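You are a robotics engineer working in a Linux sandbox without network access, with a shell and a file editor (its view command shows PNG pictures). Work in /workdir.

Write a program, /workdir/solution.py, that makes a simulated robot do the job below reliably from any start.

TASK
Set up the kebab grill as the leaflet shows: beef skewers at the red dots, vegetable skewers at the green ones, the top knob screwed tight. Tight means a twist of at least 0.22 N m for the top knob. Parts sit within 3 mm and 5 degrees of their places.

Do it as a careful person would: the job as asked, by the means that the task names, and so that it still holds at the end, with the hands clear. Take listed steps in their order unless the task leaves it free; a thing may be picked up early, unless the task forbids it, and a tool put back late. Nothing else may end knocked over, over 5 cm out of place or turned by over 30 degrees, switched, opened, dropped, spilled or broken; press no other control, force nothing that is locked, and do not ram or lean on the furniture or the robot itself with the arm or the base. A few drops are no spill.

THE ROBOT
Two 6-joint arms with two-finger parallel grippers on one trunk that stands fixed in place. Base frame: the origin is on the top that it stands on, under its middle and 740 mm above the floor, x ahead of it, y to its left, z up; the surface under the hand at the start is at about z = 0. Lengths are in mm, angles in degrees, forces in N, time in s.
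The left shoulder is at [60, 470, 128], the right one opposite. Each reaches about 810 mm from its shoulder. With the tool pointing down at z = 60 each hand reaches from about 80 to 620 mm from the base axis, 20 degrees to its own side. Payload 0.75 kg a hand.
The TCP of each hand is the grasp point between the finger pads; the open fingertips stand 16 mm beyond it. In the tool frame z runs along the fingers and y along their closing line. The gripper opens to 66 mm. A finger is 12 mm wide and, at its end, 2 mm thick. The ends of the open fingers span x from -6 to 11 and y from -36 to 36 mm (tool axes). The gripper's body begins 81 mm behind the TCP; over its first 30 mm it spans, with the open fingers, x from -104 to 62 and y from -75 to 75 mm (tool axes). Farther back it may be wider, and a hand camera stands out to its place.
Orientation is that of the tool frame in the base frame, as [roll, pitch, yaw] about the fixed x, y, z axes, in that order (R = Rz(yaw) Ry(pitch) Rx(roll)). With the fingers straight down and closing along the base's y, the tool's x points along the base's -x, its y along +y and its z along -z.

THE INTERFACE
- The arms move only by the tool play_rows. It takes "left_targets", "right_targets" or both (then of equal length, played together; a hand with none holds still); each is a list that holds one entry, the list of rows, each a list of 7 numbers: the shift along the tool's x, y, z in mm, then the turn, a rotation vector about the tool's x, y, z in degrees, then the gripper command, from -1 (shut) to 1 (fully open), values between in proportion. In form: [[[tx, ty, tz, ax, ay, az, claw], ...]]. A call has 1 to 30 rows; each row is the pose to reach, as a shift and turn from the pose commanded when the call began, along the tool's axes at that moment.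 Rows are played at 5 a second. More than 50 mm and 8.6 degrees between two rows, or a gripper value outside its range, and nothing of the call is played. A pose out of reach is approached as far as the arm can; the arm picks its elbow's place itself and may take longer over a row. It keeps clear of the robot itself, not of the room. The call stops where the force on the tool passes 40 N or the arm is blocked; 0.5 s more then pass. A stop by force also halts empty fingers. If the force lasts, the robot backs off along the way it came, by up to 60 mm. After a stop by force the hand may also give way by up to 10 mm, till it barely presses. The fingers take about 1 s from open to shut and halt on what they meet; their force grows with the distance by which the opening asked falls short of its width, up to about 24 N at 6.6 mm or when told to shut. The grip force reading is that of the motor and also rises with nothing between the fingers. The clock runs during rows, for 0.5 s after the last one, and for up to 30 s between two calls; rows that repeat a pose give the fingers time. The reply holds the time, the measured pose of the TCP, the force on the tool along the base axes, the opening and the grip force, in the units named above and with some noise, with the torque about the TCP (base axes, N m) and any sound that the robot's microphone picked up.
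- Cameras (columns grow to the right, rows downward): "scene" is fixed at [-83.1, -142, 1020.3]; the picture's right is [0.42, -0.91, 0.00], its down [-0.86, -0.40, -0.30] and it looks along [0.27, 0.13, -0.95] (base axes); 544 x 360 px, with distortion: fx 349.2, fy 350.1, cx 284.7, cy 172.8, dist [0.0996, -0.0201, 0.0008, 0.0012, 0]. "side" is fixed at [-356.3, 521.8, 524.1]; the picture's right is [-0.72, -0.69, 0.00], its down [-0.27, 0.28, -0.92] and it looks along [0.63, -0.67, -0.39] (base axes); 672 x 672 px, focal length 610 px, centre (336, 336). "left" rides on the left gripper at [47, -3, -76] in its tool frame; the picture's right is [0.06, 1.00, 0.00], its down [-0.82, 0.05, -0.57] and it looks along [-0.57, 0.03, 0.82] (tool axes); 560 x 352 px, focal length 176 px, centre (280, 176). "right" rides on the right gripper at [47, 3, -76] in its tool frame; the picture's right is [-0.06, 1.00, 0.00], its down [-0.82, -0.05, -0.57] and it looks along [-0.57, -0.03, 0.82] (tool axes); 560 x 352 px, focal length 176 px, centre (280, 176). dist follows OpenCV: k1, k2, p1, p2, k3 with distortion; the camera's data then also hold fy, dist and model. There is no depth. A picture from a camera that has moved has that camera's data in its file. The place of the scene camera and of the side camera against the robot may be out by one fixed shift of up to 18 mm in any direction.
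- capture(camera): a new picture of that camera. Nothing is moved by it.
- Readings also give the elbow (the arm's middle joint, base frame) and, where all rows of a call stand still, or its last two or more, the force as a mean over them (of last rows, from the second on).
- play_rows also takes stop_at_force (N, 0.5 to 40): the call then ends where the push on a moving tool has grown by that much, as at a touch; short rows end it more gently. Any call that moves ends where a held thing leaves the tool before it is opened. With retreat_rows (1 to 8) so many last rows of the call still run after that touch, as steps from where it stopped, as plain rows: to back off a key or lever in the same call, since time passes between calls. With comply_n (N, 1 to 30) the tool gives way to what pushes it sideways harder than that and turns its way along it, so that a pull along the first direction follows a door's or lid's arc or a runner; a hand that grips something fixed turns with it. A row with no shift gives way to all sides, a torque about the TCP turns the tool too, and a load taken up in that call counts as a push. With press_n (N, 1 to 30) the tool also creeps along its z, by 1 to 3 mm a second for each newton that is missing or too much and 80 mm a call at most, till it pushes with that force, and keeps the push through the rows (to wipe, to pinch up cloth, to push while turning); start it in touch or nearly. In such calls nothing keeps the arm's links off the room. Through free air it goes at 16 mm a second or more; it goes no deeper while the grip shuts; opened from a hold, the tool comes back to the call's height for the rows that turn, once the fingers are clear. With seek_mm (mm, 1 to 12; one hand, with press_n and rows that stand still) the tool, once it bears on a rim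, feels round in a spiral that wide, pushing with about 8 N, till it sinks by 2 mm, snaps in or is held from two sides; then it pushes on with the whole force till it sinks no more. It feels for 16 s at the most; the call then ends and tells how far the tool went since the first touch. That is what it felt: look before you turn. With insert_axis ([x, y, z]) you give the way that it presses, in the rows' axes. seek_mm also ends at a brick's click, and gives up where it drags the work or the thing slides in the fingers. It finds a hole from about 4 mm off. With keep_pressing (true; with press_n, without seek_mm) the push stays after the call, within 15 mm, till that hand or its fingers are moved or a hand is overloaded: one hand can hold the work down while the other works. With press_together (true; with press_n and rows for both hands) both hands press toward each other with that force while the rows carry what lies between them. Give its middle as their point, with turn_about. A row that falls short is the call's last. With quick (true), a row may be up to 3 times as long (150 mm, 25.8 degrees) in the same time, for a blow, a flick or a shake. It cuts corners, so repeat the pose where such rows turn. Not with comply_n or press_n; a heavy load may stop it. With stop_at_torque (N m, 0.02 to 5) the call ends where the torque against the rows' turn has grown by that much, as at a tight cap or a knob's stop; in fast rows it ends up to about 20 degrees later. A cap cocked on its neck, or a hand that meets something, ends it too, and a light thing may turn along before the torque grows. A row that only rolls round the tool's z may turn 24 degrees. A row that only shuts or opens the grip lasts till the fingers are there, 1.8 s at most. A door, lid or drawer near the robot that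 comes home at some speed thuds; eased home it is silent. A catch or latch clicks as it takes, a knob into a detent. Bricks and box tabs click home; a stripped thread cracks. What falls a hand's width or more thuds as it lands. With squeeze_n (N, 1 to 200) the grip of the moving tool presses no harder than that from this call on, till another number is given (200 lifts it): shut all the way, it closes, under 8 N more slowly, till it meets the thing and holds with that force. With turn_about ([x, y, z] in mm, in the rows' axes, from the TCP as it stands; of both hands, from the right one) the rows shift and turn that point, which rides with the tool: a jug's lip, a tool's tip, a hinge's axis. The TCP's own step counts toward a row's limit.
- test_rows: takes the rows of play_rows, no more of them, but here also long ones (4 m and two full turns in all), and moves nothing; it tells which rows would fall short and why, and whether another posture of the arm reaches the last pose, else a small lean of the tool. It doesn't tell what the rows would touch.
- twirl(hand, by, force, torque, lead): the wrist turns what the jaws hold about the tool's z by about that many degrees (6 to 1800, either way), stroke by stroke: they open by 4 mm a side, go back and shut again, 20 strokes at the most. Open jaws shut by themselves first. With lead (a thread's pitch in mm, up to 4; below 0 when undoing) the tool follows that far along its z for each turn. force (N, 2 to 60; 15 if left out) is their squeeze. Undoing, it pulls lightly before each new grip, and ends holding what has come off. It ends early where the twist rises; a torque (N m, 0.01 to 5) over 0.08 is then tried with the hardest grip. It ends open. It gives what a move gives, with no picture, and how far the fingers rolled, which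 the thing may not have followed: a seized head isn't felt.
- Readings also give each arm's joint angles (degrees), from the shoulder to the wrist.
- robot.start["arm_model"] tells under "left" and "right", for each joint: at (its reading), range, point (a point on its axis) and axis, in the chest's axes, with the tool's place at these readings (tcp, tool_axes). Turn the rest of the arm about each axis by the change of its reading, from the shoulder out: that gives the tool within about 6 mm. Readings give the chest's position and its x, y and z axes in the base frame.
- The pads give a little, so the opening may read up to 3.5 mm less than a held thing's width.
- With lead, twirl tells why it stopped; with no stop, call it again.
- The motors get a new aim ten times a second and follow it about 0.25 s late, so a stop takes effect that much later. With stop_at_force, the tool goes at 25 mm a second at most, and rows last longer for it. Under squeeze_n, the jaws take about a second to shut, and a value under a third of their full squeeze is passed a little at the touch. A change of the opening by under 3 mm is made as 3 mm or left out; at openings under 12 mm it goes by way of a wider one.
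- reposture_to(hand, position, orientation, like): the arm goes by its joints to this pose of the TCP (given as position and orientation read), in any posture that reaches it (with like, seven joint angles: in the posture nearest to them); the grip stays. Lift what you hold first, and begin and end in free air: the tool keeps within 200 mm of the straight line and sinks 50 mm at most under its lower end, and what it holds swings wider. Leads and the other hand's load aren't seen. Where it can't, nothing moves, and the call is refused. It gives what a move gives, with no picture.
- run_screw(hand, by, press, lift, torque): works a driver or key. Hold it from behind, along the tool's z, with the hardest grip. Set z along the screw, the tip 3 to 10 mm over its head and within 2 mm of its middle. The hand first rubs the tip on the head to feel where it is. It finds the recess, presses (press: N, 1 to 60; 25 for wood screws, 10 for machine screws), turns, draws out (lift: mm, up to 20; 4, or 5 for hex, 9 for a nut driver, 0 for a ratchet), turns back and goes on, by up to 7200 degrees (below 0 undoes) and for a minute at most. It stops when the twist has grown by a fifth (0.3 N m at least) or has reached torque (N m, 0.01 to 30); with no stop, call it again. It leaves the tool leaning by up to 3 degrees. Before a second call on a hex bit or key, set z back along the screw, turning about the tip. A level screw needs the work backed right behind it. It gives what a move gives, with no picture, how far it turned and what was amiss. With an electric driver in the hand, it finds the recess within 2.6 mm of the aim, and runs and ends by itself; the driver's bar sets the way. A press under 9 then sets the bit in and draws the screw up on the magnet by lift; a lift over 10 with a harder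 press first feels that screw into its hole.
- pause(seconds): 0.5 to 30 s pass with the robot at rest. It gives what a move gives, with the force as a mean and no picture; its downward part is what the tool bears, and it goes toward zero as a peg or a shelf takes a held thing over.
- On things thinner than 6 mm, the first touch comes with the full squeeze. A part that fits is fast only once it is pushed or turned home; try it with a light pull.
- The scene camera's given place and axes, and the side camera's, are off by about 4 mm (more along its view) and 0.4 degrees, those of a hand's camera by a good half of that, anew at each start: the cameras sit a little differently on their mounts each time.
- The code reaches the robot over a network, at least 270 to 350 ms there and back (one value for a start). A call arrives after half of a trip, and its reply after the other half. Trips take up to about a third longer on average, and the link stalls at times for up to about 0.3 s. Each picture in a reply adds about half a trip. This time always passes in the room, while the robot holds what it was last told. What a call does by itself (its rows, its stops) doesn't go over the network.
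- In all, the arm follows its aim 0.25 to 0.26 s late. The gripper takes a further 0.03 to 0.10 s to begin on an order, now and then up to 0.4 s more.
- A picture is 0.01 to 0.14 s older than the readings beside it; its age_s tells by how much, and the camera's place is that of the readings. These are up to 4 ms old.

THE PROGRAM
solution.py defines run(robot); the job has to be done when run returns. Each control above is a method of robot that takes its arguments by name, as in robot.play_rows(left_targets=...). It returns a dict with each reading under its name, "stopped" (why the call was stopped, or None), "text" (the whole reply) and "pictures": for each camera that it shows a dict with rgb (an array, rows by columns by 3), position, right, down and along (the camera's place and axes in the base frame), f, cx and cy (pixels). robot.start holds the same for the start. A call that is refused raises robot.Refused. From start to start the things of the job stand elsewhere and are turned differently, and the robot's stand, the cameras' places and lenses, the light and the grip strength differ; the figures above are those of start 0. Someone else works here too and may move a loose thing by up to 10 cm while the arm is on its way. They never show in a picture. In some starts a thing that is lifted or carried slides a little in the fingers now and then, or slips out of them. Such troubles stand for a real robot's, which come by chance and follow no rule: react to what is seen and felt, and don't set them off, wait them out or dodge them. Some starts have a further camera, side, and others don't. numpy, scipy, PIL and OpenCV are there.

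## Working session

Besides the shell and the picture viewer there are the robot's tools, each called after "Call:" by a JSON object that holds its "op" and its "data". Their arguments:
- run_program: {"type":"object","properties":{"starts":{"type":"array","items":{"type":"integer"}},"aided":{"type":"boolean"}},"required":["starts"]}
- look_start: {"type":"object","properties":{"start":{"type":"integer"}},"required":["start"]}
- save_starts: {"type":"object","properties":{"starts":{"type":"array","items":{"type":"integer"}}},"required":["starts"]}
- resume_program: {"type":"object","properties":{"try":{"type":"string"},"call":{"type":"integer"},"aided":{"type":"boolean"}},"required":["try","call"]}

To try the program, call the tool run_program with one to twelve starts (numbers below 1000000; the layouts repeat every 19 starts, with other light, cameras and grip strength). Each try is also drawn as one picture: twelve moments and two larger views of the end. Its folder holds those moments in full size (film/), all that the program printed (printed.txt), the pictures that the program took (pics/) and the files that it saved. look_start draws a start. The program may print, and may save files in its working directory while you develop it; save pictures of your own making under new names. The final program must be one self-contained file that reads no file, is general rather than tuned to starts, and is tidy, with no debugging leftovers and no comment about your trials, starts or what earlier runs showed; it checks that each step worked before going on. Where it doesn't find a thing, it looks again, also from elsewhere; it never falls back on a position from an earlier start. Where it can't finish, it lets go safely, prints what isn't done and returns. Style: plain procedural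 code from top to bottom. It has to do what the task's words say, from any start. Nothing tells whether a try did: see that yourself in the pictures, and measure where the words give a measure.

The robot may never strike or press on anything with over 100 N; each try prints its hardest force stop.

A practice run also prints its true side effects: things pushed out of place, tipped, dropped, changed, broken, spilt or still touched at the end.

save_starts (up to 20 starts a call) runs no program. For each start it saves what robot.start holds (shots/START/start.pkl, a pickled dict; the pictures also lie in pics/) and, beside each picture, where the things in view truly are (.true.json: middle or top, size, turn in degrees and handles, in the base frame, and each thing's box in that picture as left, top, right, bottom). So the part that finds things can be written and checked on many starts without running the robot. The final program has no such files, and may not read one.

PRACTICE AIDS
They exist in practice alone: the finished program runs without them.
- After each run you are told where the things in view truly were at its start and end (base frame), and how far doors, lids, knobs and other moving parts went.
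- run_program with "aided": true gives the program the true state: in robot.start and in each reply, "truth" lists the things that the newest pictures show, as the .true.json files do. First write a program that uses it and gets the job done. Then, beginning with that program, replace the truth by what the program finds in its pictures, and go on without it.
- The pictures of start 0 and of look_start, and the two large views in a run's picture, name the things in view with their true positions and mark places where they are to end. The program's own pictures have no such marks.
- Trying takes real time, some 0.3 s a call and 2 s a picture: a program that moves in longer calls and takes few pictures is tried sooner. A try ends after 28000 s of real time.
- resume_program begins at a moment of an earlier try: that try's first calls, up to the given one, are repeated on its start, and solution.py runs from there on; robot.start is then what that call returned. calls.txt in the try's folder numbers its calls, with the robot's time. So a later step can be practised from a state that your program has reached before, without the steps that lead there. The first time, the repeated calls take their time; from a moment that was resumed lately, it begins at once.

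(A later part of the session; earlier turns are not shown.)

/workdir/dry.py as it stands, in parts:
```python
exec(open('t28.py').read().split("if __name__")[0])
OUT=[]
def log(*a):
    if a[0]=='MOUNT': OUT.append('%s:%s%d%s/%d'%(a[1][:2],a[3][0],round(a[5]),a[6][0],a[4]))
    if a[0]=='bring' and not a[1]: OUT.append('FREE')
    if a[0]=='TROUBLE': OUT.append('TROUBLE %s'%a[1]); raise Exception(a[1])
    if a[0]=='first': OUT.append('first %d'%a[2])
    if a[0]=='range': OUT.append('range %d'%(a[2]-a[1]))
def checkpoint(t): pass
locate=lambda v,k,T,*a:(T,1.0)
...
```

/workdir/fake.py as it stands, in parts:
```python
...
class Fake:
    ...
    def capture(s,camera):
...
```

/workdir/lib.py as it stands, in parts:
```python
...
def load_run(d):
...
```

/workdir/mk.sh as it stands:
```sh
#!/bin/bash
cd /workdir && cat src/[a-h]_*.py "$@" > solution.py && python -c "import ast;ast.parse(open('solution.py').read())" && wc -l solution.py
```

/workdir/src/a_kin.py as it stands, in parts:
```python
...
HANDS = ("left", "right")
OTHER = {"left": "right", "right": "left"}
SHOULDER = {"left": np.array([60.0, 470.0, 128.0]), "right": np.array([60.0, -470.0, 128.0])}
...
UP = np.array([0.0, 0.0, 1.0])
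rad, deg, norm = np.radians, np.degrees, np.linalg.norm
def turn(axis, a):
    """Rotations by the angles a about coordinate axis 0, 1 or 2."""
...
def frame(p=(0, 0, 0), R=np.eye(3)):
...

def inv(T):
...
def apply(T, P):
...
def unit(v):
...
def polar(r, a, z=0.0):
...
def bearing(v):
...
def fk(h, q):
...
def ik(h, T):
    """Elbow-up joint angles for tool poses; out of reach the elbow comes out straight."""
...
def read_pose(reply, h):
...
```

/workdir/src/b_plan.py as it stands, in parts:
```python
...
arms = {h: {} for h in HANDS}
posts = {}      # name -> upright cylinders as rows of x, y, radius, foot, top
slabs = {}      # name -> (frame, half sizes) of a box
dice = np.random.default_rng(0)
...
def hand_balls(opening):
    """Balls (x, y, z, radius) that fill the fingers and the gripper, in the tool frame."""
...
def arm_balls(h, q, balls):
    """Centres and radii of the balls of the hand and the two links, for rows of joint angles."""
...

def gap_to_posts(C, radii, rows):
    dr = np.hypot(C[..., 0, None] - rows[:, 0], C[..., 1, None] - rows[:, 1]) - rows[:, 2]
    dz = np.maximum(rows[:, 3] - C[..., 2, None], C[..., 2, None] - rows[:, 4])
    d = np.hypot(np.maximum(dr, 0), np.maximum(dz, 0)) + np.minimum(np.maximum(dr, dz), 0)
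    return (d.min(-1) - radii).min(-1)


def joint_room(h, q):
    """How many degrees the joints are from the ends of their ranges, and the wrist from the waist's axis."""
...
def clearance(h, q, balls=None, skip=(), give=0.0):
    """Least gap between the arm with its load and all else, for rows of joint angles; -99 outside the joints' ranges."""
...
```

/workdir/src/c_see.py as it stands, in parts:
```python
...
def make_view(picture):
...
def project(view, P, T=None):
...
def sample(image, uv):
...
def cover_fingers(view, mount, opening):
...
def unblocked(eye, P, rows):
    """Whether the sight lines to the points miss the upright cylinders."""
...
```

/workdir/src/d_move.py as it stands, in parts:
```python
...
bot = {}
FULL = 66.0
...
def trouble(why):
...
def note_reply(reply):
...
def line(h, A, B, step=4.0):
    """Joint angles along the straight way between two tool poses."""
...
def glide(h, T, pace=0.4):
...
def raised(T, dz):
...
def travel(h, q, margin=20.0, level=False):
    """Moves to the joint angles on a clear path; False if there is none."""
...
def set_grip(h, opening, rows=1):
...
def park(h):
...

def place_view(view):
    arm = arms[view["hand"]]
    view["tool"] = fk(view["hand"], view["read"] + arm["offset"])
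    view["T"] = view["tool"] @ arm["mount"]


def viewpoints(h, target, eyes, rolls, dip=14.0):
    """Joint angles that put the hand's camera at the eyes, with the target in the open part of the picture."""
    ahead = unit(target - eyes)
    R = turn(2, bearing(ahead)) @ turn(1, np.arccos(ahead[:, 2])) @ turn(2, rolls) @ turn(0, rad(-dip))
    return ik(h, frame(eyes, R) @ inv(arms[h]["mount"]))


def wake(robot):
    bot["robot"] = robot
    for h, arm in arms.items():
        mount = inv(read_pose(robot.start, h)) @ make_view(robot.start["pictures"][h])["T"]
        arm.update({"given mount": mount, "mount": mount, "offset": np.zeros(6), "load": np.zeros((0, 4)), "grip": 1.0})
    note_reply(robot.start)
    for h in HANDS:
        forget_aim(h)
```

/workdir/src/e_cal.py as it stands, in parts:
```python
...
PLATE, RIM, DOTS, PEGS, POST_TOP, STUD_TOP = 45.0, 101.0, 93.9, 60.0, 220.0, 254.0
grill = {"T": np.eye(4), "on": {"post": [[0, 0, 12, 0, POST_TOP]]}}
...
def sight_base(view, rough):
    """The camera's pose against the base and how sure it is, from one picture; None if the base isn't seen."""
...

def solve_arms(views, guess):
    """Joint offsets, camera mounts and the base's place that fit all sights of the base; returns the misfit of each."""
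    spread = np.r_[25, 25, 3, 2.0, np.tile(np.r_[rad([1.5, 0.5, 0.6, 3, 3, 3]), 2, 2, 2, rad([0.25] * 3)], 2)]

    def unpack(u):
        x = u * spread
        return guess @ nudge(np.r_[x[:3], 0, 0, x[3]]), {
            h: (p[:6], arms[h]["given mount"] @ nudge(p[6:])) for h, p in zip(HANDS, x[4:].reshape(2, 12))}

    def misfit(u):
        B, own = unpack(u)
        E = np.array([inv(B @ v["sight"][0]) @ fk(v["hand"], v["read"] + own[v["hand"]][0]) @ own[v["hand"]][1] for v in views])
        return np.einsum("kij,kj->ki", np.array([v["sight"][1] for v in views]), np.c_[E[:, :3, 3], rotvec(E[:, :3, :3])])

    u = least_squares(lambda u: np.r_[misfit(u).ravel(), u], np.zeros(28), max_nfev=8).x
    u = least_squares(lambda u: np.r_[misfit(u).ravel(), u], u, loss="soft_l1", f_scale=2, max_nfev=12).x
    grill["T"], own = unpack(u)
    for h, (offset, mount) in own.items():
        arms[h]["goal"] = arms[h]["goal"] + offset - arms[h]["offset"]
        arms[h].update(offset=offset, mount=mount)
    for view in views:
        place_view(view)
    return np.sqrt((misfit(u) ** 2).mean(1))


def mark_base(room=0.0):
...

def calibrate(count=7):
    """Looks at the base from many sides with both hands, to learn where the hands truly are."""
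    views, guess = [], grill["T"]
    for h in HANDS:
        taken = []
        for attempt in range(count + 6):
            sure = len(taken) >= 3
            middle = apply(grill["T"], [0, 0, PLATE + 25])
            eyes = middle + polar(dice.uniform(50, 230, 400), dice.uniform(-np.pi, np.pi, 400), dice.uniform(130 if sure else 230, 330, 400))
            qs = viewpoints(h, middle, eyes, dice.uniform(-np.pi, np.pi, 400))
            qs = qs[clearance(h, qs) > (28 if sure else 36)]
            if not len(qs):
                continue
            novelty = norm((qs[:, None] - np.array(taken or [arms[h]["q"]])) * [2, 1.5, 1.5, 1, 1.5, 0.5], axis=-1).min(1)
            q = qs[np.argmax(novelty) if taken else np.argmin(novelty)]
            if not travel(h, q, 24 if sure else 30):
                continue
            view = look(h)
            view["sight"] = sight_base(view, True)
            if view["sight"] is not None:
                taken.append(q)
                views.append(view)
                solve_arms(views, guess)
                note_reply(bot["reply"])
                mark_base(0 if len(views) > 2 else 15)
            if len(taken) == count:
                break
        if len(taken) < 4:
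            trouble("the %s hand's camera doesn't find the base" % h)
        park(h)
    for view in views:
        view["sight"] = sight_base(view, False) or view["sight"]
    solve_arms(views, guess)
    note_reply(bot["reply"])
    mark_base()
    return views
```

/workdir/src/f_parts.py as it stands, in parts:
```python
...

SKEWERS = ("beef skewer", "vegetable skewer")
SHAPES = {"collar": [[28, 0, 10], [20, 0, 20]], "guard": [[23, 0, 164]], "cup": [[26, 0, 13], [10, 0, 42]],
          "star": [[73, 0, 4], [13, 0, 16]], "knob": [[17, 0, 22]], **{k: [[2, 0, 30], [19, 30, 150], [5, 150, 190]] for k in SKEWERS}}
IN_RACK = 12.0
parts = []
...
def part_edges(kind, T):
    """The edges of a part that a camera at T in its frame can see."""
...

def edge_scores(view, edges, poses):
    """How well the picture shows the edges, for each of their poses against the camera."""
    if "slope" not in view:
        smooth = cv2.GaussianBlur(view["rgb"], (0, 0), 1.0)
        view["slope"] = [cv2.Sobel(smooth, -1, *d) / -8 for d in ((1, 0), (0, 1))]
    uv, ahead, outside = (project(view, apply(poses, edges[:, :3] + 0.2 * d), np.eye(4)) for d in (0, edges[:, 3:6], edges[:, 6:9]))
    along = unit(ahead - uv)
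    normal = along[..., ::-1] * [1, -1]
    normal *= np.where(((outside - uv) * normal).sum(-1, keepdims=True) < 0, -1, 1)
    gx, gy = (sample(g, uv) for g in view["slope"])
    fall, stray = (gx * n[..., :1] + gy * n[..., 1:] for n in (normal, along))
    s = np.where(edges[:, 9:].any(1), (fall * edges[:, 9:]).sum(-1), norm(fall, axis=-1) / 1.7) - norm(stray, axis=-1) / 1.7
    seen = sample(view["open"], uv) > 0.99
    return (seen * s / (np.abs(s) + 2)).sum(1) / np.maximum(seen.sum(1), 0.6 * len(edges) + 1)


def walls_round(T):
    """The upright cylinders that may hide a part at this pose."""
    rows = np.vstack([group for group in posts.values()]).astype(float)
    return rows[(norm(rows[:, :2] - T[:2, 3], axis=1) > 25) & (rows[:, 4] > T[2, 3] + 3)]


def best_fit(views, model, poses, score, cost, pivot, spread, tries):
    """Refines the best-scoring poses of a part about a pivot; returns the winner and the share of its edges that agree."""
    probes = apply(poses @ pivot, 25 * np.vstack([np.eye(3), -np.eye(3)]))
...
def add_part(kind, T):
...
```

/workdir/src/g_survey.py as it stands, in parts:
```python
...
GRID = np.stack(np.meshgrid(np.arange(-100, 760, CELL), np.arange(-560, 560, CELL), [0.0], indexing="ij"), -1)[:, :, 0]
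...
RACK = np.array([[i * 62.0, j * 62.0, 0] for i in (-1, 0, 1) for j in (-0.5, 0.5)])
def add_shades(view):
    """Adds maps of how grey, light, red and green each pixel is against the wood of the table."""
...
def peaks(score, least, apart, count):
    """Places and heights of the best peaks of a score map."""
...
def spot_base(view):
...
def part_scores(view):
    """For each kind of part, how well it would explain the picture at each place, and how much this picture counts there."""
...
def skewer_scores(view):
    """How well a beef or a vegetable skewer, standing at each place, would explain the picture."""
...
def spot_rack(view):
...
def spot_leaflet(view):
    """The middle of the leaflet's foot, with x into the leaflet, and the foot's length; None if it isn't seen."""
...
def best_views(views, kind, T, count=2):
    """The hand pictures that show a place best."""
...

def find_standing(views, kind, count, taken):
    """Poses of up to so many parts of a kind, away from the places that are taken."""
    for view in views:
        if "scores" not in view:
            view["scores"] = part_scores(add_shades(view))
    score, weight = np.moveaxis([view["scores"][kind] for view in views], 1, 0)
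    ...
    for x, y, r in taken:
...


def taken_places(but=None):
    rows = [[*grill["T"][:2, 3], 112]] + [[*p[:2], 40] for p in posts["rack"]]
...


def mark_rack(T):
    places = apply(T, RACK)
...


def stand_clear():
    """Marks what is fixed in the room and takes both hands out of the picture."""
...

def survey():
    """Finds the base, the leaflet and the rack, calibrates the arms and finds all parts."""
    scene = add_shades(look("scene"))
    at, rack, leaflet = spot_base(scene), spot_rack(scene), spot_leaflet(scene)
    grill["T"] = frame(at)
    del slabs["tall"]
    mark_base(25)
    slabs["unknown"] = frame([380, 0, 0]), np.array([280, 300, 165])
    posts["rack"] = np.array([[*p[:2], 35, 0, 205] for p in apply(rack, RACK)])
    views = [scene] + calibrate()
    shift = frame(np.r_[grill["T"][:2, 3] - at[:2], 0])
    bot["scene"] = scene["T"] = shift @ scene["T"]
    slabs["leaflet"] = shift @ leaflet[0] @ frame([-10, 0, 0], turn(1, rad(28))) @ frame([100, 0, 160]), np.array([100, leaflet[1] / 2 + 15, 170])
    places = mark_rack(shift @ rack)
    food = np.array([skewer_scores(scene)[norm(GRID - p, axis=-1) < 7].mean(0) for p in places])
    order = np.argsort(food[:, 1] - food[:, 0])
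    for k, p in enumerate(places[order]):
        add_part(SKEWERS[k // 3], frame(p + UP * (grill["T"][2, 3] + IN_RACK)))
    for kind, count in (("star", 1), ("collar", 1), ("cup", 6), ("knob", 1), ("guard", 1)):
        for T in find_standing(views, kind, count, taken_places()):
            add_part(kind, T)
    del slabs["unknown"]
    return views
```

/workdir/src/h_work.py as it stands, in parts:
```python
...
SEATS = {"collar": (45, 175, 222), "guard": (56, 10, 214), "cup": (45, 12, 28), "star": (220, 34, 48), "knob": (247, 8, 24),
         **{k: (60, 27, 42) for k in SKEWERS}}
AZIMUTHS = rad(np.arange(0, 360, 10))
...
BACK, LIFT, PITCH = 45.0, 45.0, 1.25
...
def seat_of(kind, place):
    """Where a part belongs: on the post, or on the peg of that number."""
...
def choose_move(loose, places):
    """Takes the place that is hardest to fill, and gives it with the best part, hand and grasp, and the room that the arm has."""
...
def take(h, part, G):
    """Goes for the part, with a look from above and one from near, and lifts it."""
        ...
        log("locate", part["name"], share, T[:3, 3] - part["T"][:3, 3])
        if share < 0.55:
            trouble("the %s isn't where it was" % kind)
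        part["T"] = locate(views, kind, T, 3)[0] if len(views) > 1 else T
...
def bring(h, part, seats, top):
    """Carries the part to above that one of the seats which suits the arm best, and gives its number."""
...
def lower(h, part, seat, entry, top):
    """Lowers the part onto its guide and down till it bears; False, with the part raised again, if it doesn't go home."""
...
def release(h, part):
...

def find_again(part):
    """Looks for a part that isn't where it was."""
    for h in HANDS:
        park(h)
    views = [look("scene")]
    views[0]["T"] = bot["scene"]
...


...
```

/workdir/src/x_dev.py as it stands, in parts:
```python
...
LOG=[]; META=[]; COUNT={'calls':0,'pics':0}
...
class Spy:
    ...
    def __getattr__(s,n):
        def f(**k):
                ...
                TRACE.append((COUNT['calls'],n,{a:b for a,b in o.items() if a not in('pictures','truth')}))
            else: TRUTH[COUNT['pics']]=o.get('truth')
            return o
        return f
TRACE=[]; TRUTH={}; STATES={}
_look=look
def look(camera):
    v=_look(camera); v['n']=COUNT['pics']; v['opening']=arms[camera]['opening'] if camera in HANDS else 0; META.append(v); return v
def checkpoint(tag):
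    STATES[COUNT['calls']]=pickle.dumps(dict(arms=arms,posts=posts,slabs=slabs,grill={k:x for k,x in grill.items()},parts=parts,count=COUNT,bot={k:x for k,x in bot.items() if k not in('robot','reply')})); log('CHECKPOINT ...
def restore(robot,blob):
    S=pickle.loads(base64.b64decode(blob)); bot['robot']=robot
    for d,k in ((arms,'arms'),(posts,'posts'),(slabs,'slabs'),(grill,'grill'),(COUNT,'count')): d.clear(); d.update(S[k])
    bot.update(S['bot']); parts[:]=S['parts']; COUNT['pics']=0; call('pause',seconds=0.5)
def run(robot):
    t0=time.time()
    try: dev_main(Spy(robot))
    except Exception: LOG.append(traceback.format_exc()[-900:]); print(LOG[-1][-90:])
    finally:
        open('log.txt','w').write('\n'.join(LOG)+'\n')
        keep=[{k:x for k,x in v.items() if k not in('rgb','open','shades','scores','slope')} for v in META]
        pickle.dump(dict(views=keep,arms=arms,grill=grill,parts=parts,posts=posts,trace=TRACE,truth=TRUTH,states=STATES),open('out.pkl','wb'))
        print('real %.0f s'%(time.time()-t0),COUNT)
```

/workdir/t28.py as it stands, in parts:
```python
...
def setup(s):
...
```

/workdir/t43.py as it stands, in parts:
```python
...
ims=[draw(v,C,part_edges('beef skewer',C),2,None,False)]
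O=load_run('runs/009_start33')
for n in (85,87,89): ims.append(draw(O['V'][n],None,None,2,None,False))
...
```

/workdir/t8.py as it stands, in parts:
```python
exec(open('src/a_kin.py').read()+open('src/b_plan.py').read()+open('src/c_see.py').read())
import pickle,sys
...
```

View /workdir/view/a.png

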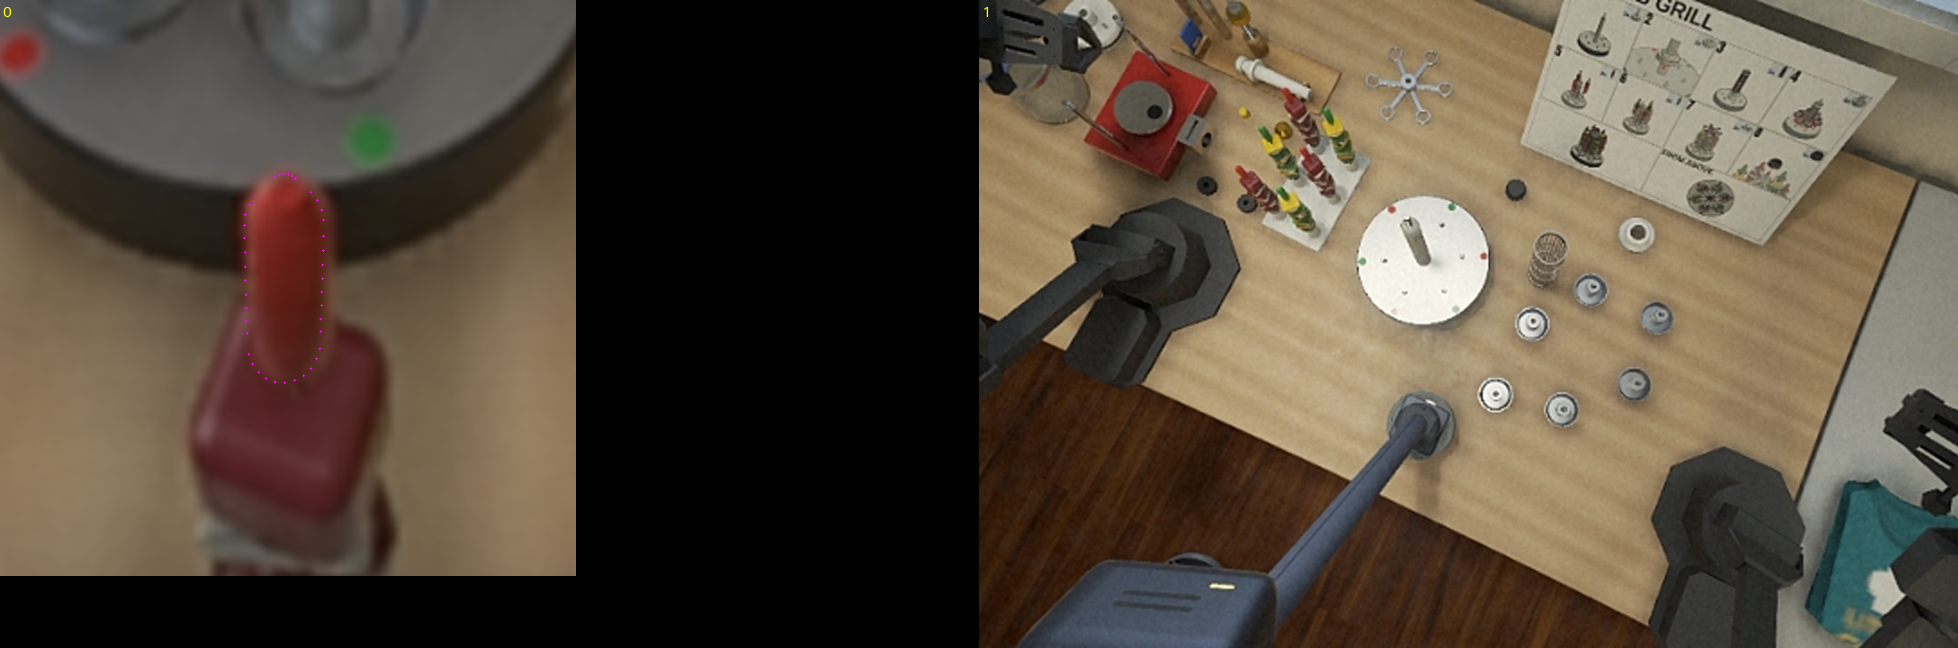

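```bash
cd /workdir && mkdir -p bak/src_009 && cp src/*.py bak/src_009/ && python - <<'EOF'
import re
def edit(f,pairs):
    s=open(f).read()
    for a,b in pairs:
        assert s.count(a)==1,(f,a,s.count(a))
        s=s.replace(a,b)
    open(f,'w').write(s)
def swap(f,start,end,new):
    s=open(f).read(); a=s.index(start); b=s.index(end,a+1) if end else len(s)
    open(f,'w').write(s[:a]+new+s[b:])
# scores in chunks
swap('src/f_parts.py','def edge_scores','def walls_round','''def edge_scores(view, edges, poses):
    """How well the picture shows the edges, for each of their poses against the camera."""
    if "slope" not in view:
        smooth = cv2.GaussianBlur(view["rgb"], (0, 0), 1.0)
        view["slope"] = [cv2.Sobel(smooth, -1, *d) / -8 for d in ((1, 0), (0, 1))]
    edges, scores = np.float32(edges), []
    coloured = edges[:, 9:].any(1)
    for T in np.array_split(np.float32(poses), 1 + len(poses) * len(edges) // 30000):
        (x, y, z), tangent, outward = (np.moveaxis(T[:, :3, :3] @ edges[:, k:k + 3].T + (k == 0) * T[:, :3, 3:], 1, 0) for k in (0, 3, 6))
        x, y = x / np.maximum(z, 1), y / np.maximum(z, 1)
        ax, ay = tangent[0] - x * tangent[2], tangent[1] - y * tangent[2]
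        scale = np.copysign(1 / (np.hypot(ax, ay) + 1e-6), (outward[0] - x * outward[2]) * ay - (outward[1] - y * outward[2]) * ax)
        ax, ay = (ax * scale)[..., None], (ay * scale)[..., None]
        uv = np.stack([x, y], -1) * np.float32(view["f"]) + np.float32(view["c"])
        gx, gy = (sample(g, uv) for g in view["slope"])
        fall, stray = gx * ay - gy * ax, gx * ax + gy * ay
        size, noise, tint = (np.einsum("...i,...i", a, b) for a, b in ((fall, fall), (stray, stray), (fall, edges[:, 9:])))
        s = np.where(coloured, tint, np.sqrt(size) / 1.7) - np.sqrt(noise) / 1.7
        seen = sample(view["open"], uv) > 0.99
        scores.append((seen * s / (np.abs(s) + 2)).sum(1) / np.maximum(seen.sum(1), 0.6 * len(edges) + 1))
    return np.concatenate(scores)


''')
edit('src/b_plan.py',[('''def gap_to_posts''','''def arm_posts(h, q=None):
    """The arm without its load, as upright cylinders."""
    C, radii = arm_balls(h, (arms[h]["q"] if q is None else q)[None], hand_balls(arms[h]["opening"]))
    return np.c_[C[0, :, :2], radii, C[0, :, 2] - radii, C[0, :, 2] + radii]


def gap_to_posts''')])
swap('src/d_move.py','def look(camera)','def place_view','''def look(camera):
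    """A new picture with the poses of both hands; in that of a hand its fingers are marked as unseen."""
    reply = bot["robot"].capture(camera=camera)
    view = make_view(reply["pictures"][camera])
    if "left_position" in reply:
        note_reply(reply)
    view["tools"] = {h: arms[h]["T"] for h in HANDS}
    if camera in HANDS:
        arm = arms[camera]
        view.update(hand=camera, read=ik(camera, view["T"] @ inv(arm["given mount"])))
        place_view(view)
        cover_fingers(view, arm["mount"], arm["opening"])
    return view


''')
swap('src/d_move.py','def viewpoints','def wake','''def viewpoints(h, target, eyes, dip=14.0):
    """Joint angles that put the hand's camera at the eyes, rolled at random, with the target that far above the picture's middle."""
    ahead = unit(target - eyes)
    R = turn(2, bearing(ahead)) @ turn(1, np.arccos(ahead[:, 2])) @ turn(2, dice.uniform(-np.pi, np.pi, len(eyes))) @ turn(0, rad(-dip))
    return ik(h, frame(eyes, R) @ inv(arms[h]["mount"]))


def peer(h, P, walls, distances, rises, liking=lambda way: 1.0):
    """Takes the hand to where its camera sees the points past the walls, and gives its picture; None if it finds no such place."""
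    arm, middle, n = arms[h], P.mean(0), 4000
    far, rise = dice.uniform(*distances, n), rad(dice.uniform(*rises, n))
    ways = polar(np.cos(rise), dice.uniform(-np.pi, np.pi, n), np.sin(rise))
    qs = viewpoints(h, middle, middle + far[:, None] * ways, dice.uniform(-25, 20, n))
    keep = np.flatnonzero(joint_room(h, qs) > 3)[:900]
    qs, far, ways, blank = qs[keep], far[keep], ways[keep], arm["blank"]
    cameras, walls = fk(h, qs) @ arm["mount"], np.vstack([walls, arm_posts(OTHER[h])])
    seen = sample(blank["open"], project(blank, apply(inv(cameras), P), np.eye(4))) > 0.99
    seen = np.array([(row & unblocked(T[:3, 3], P, walls)).mean() for row, T in zip(seen, cameras)])
    worth = seen ** 4 * liking(ways) / far / (1 + 0.05 * np.abs(qs - arm["q"]).sum(1))
    if arm["opening"] < FULL - 4:
        set_grip(h, FULL)
    best = np.argsort(-worth)[:250]
    for k in best[(seen[best] > 0.6) & (clearance(h, qs[best]) > 22)][:3]:
        if travel(h, qs[k]):
            log("peer", h, seen[k], far[k], ways[k], float(np.mean(liking(ways[k:k + 1]))))
            return look(h)
    return None


''')
edit('src/d_move.py',[('''        mount = inv(read_pose(robot.start, h)) @ make_view(robot.start["pictures"][h])["T"]
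        arm.update({"given mount": mount, "mount": mount,''','''        blank = make_view(robot.start["pictures"][h])
        mount = inv(read_pose(robot.start, h)) @ blank["T"]
        cover_fingers(blank, mount, FULL - 6)
        blank["open"] = cv2.erode(blank["open"], np.ones((15, 15)), borderValue=0)
        del blank["rgb"]
        arm.update({"blank": blank, "given mount": mount, "mount": mount,'''),
('''    bot["robot"] = robot
''','''    bot["robot"] = robot
    cv2.setNumThreads(1)
''')])
swap('src/e_cal.py','def calibrate',None,'''def calibrate(count=7):
    """Looks at the base from many sides with both hands, to learn where the hands truly are; None if the base doesn't stay put."""
    views, guess = [], grill["T"]
    for h in HANDS:
        taken, misses = [], 0
        while len(taken) < count and misses < 4:
            sure = len(taken) >= 3
            middle = apply(grill["T"], [0, 0, PLATE + 25])
            qs = viewpoints(h, middle, middle + polar(dice.uniform(50, 230, 400), dice.uniform(-np.pi, np.pi, 400), dice.uniform(130 if sure else 230, 330, 400)))
            qs = qs[clearance(h, qs) > (28 if sure else 36)]
            novelty = norm((qs[:, None] - np.array(taken or [arms[h]["q"]])) * [2, 1.5, 1.5, 1, 1.5, 0.5], axis=-1).min(1)
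            misses += 1
            if not len(qs) or not travel(h, qs[np.argmax(novelty) if taken else np.argmin(novelty)], 24 if sure else 30):
                continue
            view = look(h)
            view["sight"] = sight_base(view, True)
            if view["sight"] is None:
                continue
            off = norm((view["T"] @ inv(view["sight"][0]))[:3, 3] - grill["T"][:3, 3])
            log("sight", h, off)
            if off > (90, 70, 45, 30)[min(len(taken), 3)]:
                break
            misses -= 1
            taken.append(arms[h]["q"])
            views.append(view)
            solve_arms(views, guess)
            mark_base(0 if len(views) > 2 else 15)
        park(h)
        at = spot_base(add_shades(look("scene")))
        if len(taken) < 5 or at is None or norm((at - guess[:3, 3])[:2]) > 8:
            return None
    for view in views:
        view["sight"] = sight_base(view, False) or view["sight"]
    misfit = solve_arms(views, guess)
    log("misfit", misfit)
    mark_base()
    return views if np.median(misfit) < 3 else None


''')
edit('src/e_cal.py',[('''    for h, (offset, mount) in own.items():
        arms[h]["goal"] = arms[h]["goal"] + offset - arms[h]["offset"]
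        arms[h].update(offset=offset, mount=mount)
''','''    for h in HANDS:
        correct_arm(h, *own[h])
'''),('''def solve_arms''','''def correct_arm(h, offset, mount):
    arms[h].update(goal=arms[h]["goal"] + offset - arms[h]["offset"], offset=offset, mount=mount)
    note_reply(bot["reply"])


def solve_arms''')])
swap('src/g_survey.py','def find_standing','def taken_places','''def add_heat(heat, view):
    """Adds a picture's evidence for standing parts to the sums."""
    for kind, (score, weight) in part_scores(add_shades(view)).items():
        heat[kind] = heat.get(kind, 0) + np.float32([score * weight, weight])
    del view["shades"]


def look_down(at, top=0.0, size=40.0):
    """A picture of a place from above, by the hand that gets there; None if neither does."""
    P = at + np.r_[polar(size, np.arange(6.0), top), [[0, 0, 0]]]
    for h in sorted(HANDS, key=lambda h: norm(SHOULDER[h] - at)):
        park(OTHER[h])
        view = peer(h, P, walls_round(frame(at)), (170, 340), (50, 88))
        if view:
            return view
    return None


def find_standing(views, heat, kind, count):
    """Poses of up to so many parts of a kind, away from the places that are taken; doubtful ones get a closer look."""
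    score = heat[kind][0] / (heat[kind][1] + 0.2)
    score[(GRID[..., 0] < -25) | (np.abs(GRID[..., 1]) > 520)] = 0
    for x, y, r in taken_places():
        score[np.hypot(GRID[..., 0] - x, GRID[..., 1] - y) < r] = 0
    found, doubtful = [], []
    for at, height in peaks(score, 0.15, 40, count + 6):
        T = frame(at + UP * grill["T"][2, 3])
        shown = best_views(views, kind, T) if height > {"collar": 0.2, "guard": 0.25}.get(kind, 0.35) else []
        seen, share = locate(shown, kind, T, 12) if shown else (T, 0)
        (found if share > 0.6 else doubtful).append((share + height, seen if share > 0.6 else T))
    for _, T in doubtful[:4]:
        view = look_down(T[:3, 3], SHAPES[kind][-1][2]) if len(found) < count else None
        if view:
            views.append(view)
            T, share = locate([view], kind, T, 14)
            log("doubt", kind, share, T[:3, 3])
            found += [(share, T)] * int(share > 0.6)
    return [T for _, T in sorted(found, key=lambda f: -f[0])[:count]]


''')
swap('src/g_survey.py','def taken_places','def mark_rack','''def taken_places():
    rows = [[*grill["T"][:2, 3], 112], [0, 0, 70]] + [[*p[:2], 40] for p in posts["rack"]] + [[*SHOULDER[h][:2], 115] for h in HANDS]
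    return rows + [[*p["T"][:2, 3], SHAPES[p["kind"]][0][0] + 12] for p in parts if not p["placed"]]


''')
swap('src/g_survey.py','def survey',None,'''def survey():
    """Finds the base, the leaflet and the rack, calibrates the arms and finds all parts."""
    for attempt in range(4):
        scene = add_shades(look("scene"))
        at, rack = spot_base(scene), spot_rack(scene)
        if at is None or rack is None:
            continue
        grill["T"] = frame(at)
        slabs.pop("tall", None)
        mark_base(25)
        slabs["unknown"] = frame([380, 0, 0]), np.array([280, 300, 165])
        posts["rack"] = np.array([[*p[:2], 35, 0, 205] for p in apply(rack, RACK)])
        views = calibrate()
        if views:
            break
        for h in HANDS:
            correct_arm(h, np.zeros(6), arms[h]["given mount"])
    else:
        trouble("the grill's base or the skewers aren't found")
    scene = look("scene")
    bot["scene"] = scene["T"] = frame(np.r_[grill["T"][:2, 3] - at[:2], 0]) @ scene["T"]
    rack, leaflet = spot_rack(add_shades(scene)), spot_leaflet(scene)
    if leaflet is not None:
        slabs["leaflet"] = leaflet[0] @ frame([-10, 0, 0], turn(1, rad(28))) @ frame([100, 0, 160]), np.array([100, leaflet[1] / 2 + 15, 170])
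    places = mark_rack(rack)
    food = np.array([skewer_scores(scene)[norm(GRID - p, axis=-1) < 7].mean(0) for p in places])
    for k, p in enumerate(places[np.argsort(food[:, 1] - food[:, 0])]):
        add_part(SKEWERS[k // 3], frame(p + UP * (grill["T"][2, 3] + IN_RACK)))
    heat = {}
    for view in [scene] + views:
        add_heat(heat, view)
    for kind, count in (("star", 1), ("guard", 1), ("collar", 1), ("cup", 6), ("knob", 1)):
        for T in find_standing(views, heat, kind, count):
            add_part(kind, T)
    del slabs["unknown"]
''')
edit('src/x_dev.py',[("META.append(v); return v","""META.append(v)
    if len(META)>26: [META[-27].pop(k,None) for k in ('rgb','open','shades','slope')]
    return v"""),
("            else: TRUTH[COUNT['pics']]=o.get('truth')","            else:\n                TRUTH[COUNT['pics']]=o.get('truth')\n                if COUNT['pics']==1: log('keys',str(list(o)))"),
("        print('real %.0f s'%(time.time()-t0),COUNT)","        import resource; R=resource.getrusage(0); print('real %.0f cpu %.0f+%.0f MB %d'%(time.time()-t0,R.ru_utime,R.ru_stime,R.ru_maxrss/1000))"),
("def log(*a):\n","def log(*a):\n    if len(LOG)%10==0: open('log.txt','w').write('\\n'.join(LOG)+'\\n')\n")])
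edit('src/h_work.py',[('''        if share < 0.55:
            trouble("the %s isn't where it was" % kind)''','''        if share < (0.4 if kind in SKEWERS else 0.55):
            trouble("the %s isn't where it was" % kind)''')])
EOF
cat > src/y_exp2.py <<'EOF'
def free_spots(radius):
    at = GRID[::8, ::8].reshape(-1, 3)
    at = at[(at[:, 0] > 120) & (at[:, 0] < 450) & (np.abs(at[:, 1]) < 330)]
    room = gap_to_posts(at[:, None] + 5 * UP, 0, np.vstack(list(posts.values())))
    return at[np.argsort(-room)[:12]]
def side_look(h,part,P,n=1):
    o=OTHER[h]; T=arms[h]['T']@inv(part['grasp']); y=arms[h]['T'][:3,1]
    sweep=np.vstack([arm_posts(h),arm_posts(h,ik(h,raised(arms[h]['T'],-50)@frame([0,0,-BACK])))]); sweep[:,3]-=25
    walls=walls_round(T); posts['sweep']=sweep[sweep[:,2]>8]
    for k in range(n):
        v=peer(o,apply(T,P),walls,(100,260),[(-5,40),(25,50),(0,20)][k],lambda w:0.05+(w@y)**2)
        if v: v.update(kind=part['kind'],G1=part['grasp'],holder=v['tools'][h],side=True)
        else: log('no side look')
    del posts['sweep']
def pick(kind,places):
    place,part,h,G,room=choose_move([p for p in parts if p['kind']==kind and not p['placed']],places)
    log('MOUNT',part['name'],place,h,room); take(h,part,G); return place,part,h
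def group_a():
    for kind,places in (('collar',[None]),('guard',[None]),('cup',[1]),('cup',[4]),('cup',[2])):
        mount(*choose_move([p for p in parts if p['kind']==kind and not p['placed']],places))
    turns=frame(R=turn(2,AZIMUTHS))
    for kind,place in ((SKEWERS[0],1),(SKEWERS[1],4),(SKEWERS[1],2),('knob',None)):
        place,part,h=pick(kind,[place]); _,entry,top=SEATS[kind]
        seat=seat_of(kind,place)@turns[bring(h,part,seat_of(kind,place)@turns,top)]
        measure_hold(h,part)
        P=np.array([[x,y,z] for x,y in ((8,0),(-8,0),(0,8),(0,-8)) for z in ((-15,0,15,30) if kind!='knob' else (-10,0,8))])
        side_look(h,part,P,2)
        ok=lower(h,part,seat,entry,top); log('lowered',ok)
        v=look(OTHER[h]); v.update(kind=kind,G1=part['grasp'],holder=v['tools'][h],side=True)
        if kind=='knob': measure_hold(h,part)
        if not ok:
            park(OTHER[h]); drop(h,part,25,0); continue
        release(h,part); part.update(T=seat,placed=True,place=place)
        grill["on"][part["name"]] = [[*apply(inv(grill["T"]), seat[:3, 3])[:2], r, SEATS[kind][0] + foot, SEATS[kind][0] + top] for r, foot, top in SHAPES[kind]]; mark_base()
        look(OTHER[h]); look(h)
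def drop(h,part,height,tilt):
    seats=(frame(free_spots(60))[:,None]@frame(R=turn(2,AZIMUTHS[::2]))).reshape(-1,4,4)
    k=bring(h,part,seats,height+30); T=raised(seats[k],height+(30 if tilt else 0))@part['grasp']
    glide(h,T)
    for a in (tilt,-tilt,tilt/2,-tilt/2,0):
        if clearance(h,line(h,T,T@frame(R=turn(1,rad(a))))).min()>3: glide(h,T@frame(R=turn(1,rad(a))),0.8); break
    log('DROP',part['name'],a,seats[k][:3,3]); set_grip(h,FULL,4); log(bot['reply']['text'][-150:].replace('\n',';')); arms[h]['load']=np.zeros((0,4)); part['placed']=True; part['place']=9
    glide(h,fk(h,arms[h]['goal'])@frame([0,0,-BACK])); park(h); look('scene')
    name=part['kind'].split()[0]; ts=[np.array(t['centre']) for t in TRUTH[COUNT['pics']] if name in t['name']]
    ts=[t for t in ts if all(norm(t[:2]-p['T'][:2,3])>12 for p in parts if p is not part and p['kind']==part['kind'])]
    at=min(ts,key=lambda t:norm(t-seats[k][:3,3])) if ts else seats[k][:3,3]; log('lies',at); at=at*[1,1,0]
    posts[part['name']]=np.array([[*at[:2],95 if part['kind'] in SKEWERS+('guard','star') else 35,0,50]]); part['T']=frame(at)
    for k in range(2):
        v=look_down(at,10,90 if part['kind'] in SKEWERS+('guard',) else 40)
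        if v: v.update(fallen=part['kind'])
def group_b():
    for kind,height,tilt in (('cup',110,70),(SKEWERS[0],25,0),('knob',170,60),('cup',150,50),('collar',130,60),(SKEWERS[1],40,0),('guard',5,25),('cup',60,80)):
        try:
            place,part,h=pick(kind,[None if kind in('knob','collar','guard') else 0]); drop(h,part,height,tilt)
        except RuntimeError as why:
            log('TROUBLE',why)
            for h in HANDS: arms[h]['load']=np.zeros((0,4)); set_grip(h,FULL,3); park(h)
def dev_main(robot):
    wake(robot); stand_clear(); survey(); log('survey',' '.join('%s%d,%d'%(p['name'][:2],*p['T'][:2,3]) for p in parts)); checkpoint('survey')
    (group_a if int(robot.start['left_position'][0]*10)%2 else group_b)()
EOF
python - <<'EOF'
s=open('/workdir/src/h_work.py').read()
print(s[s.index('def find_again'):s.index('STEPS =')][:200])
EOF
./mk.sh src/x_dev.py src/y_exp2.py
cat > t45.py <<'EOF'
# new edge_scores against the old one, and the dev experiment on the fake robot
exec(open('t28.py').read().split("if __name__")[0])
new=edge_scores; s=open('bak/src_009/f_parts.py').read(); exec(s[s.index('def edge_scores'):s.index('def walls_round')]); old=edge_scores; edge_scores=new
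O=load_run('runs/009_start33'); v=O['V'][80]; C=v['G1']@inv(v['holder'])@v['T']
poses=inv(C)@frame(dice.normal(0,2,(14000,3)))
for kind in ('star','beef skewer'):
    e=part_edges(kind,C); t=time.time(); a=new(v,e,poses); t1=time.time(); b=old(v,e,poses[:3000]); print(len(e),np.abs(a[:3000]-b).max(),t1-t,(time.time()-t1)*14/3)
exec(open('dry.py').read().split("if __name__")[0].split('\n',1)[1])
def log(*a):
    if a[0] in('peer','no side look','DROP','TROUBLE'): print(*a)
exec(open('src/y_exp2.py').read()); TRUTH={0:[]}; COUNT={'pics':0}
measure_hold=lambda h,p:None
for s,g in ((3,group_a),(5,group_b)):
    R=setup(s); t=time.time(); g(); print(R.clock,time.time()-t)
EOF
OMP_NUM_THREADS=1 python t45.py
```

```text
def find_again(part):
    """Looks for a part that isn't where it was."""
    for h in HANDS:
        park(h)
    views = [look("scene")]
    views[0]["T"] = bot["scene"]
    for h in HANDS:
        e
1643 solution.py
225 0.0017205480891362979 0.7135283946990967 2.9204662640889487
43 0.0 0.17155194282531738 0.4326690038045247Traceback (most recent call last):
  File "/workdir/t45.py", line 8, in <module>
    exec(open('dry.py').read().split("if __name__")[0].split('\n',1)[1])
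         ~~~~~~~~~~~~~~~~~~~~~~~~~~~~~~~~~~~~~~~~~~~~~~~~~~~~~~~~~~~^^^
IndexError: list index out of range
```

```bash
cd /workdir && sed -i "s/^exec(open('dry.py').*/exec(open('dry.py').read().split('\\\\n',1)[1].split('if __name__')[0])/" t45.py && OMP_NUM_THREADS=1 python t45.py
```

```text
225 0.0017205480891362979 0.7163286209106445 2.645109494527181
43 0.0 0.1532902717590332 0.3985404968261719
peer right 1.0 200.52989977354764 [ 0.77 -0.62  0.16] 0.9867082144244724
peer right 1.0 197.9882152133035 [ 0.7  -0.44  0.57] 0.7254760251346043
peer right 1.0 144.43853210454037 [-0.99 -0.11 -0.06] 1.0417455835632023
peer right 1.0 194.2713226499863 [-0.85 -0.22  0.49] 0.7796035506636467
peer right 1.0 156.7240907170109 [-0.72 -0.65  0.26] 0.8779265107803916
peer right 1.0 196.52200087626272 [-0.7  -0.55  0.46] 0.7781485363361953
peer left 1.0 207.76889536227617 [-1.   -0.01 -0.01] 1.0310287432685616
peer left 0.9166666666666666 205.32236086834746 [-0.86  0.17  0.48] 0.8195458580989553
459.7000000000002 23.122639656066895
DROP cup 1 -70 [140. 200.   0.]
peer left 1.0 172.4034961323554 [-0.02  0.1   0.99] 1.0
peer left 1.0 172.15527937781084 [0.13 0.17 0.98] 1.0
DROP beef skewer 1 0 [300. 320.   0.]
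peer left 1.0 253.81365320731342 [-0.6  -0.06  0.8 ] 1.0
peer left 1.0 238.1033165677809 [-0.51 -0.04  0.86] 1.0
DROP knob 1 30.0 [ 160. -160.    0.]
peer right 1.0 173.96295503088638 [-0.08 -0.05  1.  ] 1.0
peer right 1.0 174.95831702763795 [ 0.17 -0.35  0.92] 1.0
DROP cup 6 50 [260. 160.   0.]
peer left 1.0 174.5548487419561 [-0.2  -0.32  0.93] 1.0
peer left 1.0 175.92277771282212 [ 0.02 -0.18  0.98] 1.0
DROP collar 1 60 [ 440. -260.    0.]
peer right 1.0 170.7697419250845 [-0.6  0.1  0.8] 1.0
peer right 1.0 170.02375285765316 [-0.58  0.1   0.81] 1.0
DROP vegetable skewer 1 0 [400. 100.   0.]
peer left 0.8571428571428571 236.4102047980716 [-0.03 -0.03  1.  ] 1.0
peer left 0.8571428571428571 186.5902313414189 [-0.15 -0.04  0.99] 1.0
DROP guard 1 25 [440. -60.   0.]
peer right 0.7142857142857143 183.48717107211354 [-0.31 -0.11  0.95] 1.0
peer right 0.7142857142857143 194.78186214159143 [ 0.02 -0.08  1.  ] 1.0
DROP cup 2 -80 [ 160. -300.    0.]
peer right 1.0 170.3120784905419 [-0.07 -0.01  1.  ] 1.0
peer right 1.0 174.1289487017177 [-0.21  0.12  0.97] 1.0
399.4000000000001 21.629671335220337
```

```bash
cd /workdir && python - <<'EOF'
s=open('src/y_exp2.py').read()
s=s.replace("""        v=look_down(at,10,90 if part['kind'] in SKEWERS+('guard',) else 40)
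""","""        size=90 if part['kind'] in SKEWERS+('guard',) else 40
        v=look_down(at,10,size) if k==0 else peer(hh,at+polar(size,np.arange(6.),10),walls_round(frame(at)),(150,300),(35,55))
        if k==0: hh=v['hand'] if v else h
""")
open('src/y_exp2.py','w').write(s)
EOF
./mk.sh src/x_dev.py src/y_exp2.py
```

```text
1645 solution.py
```

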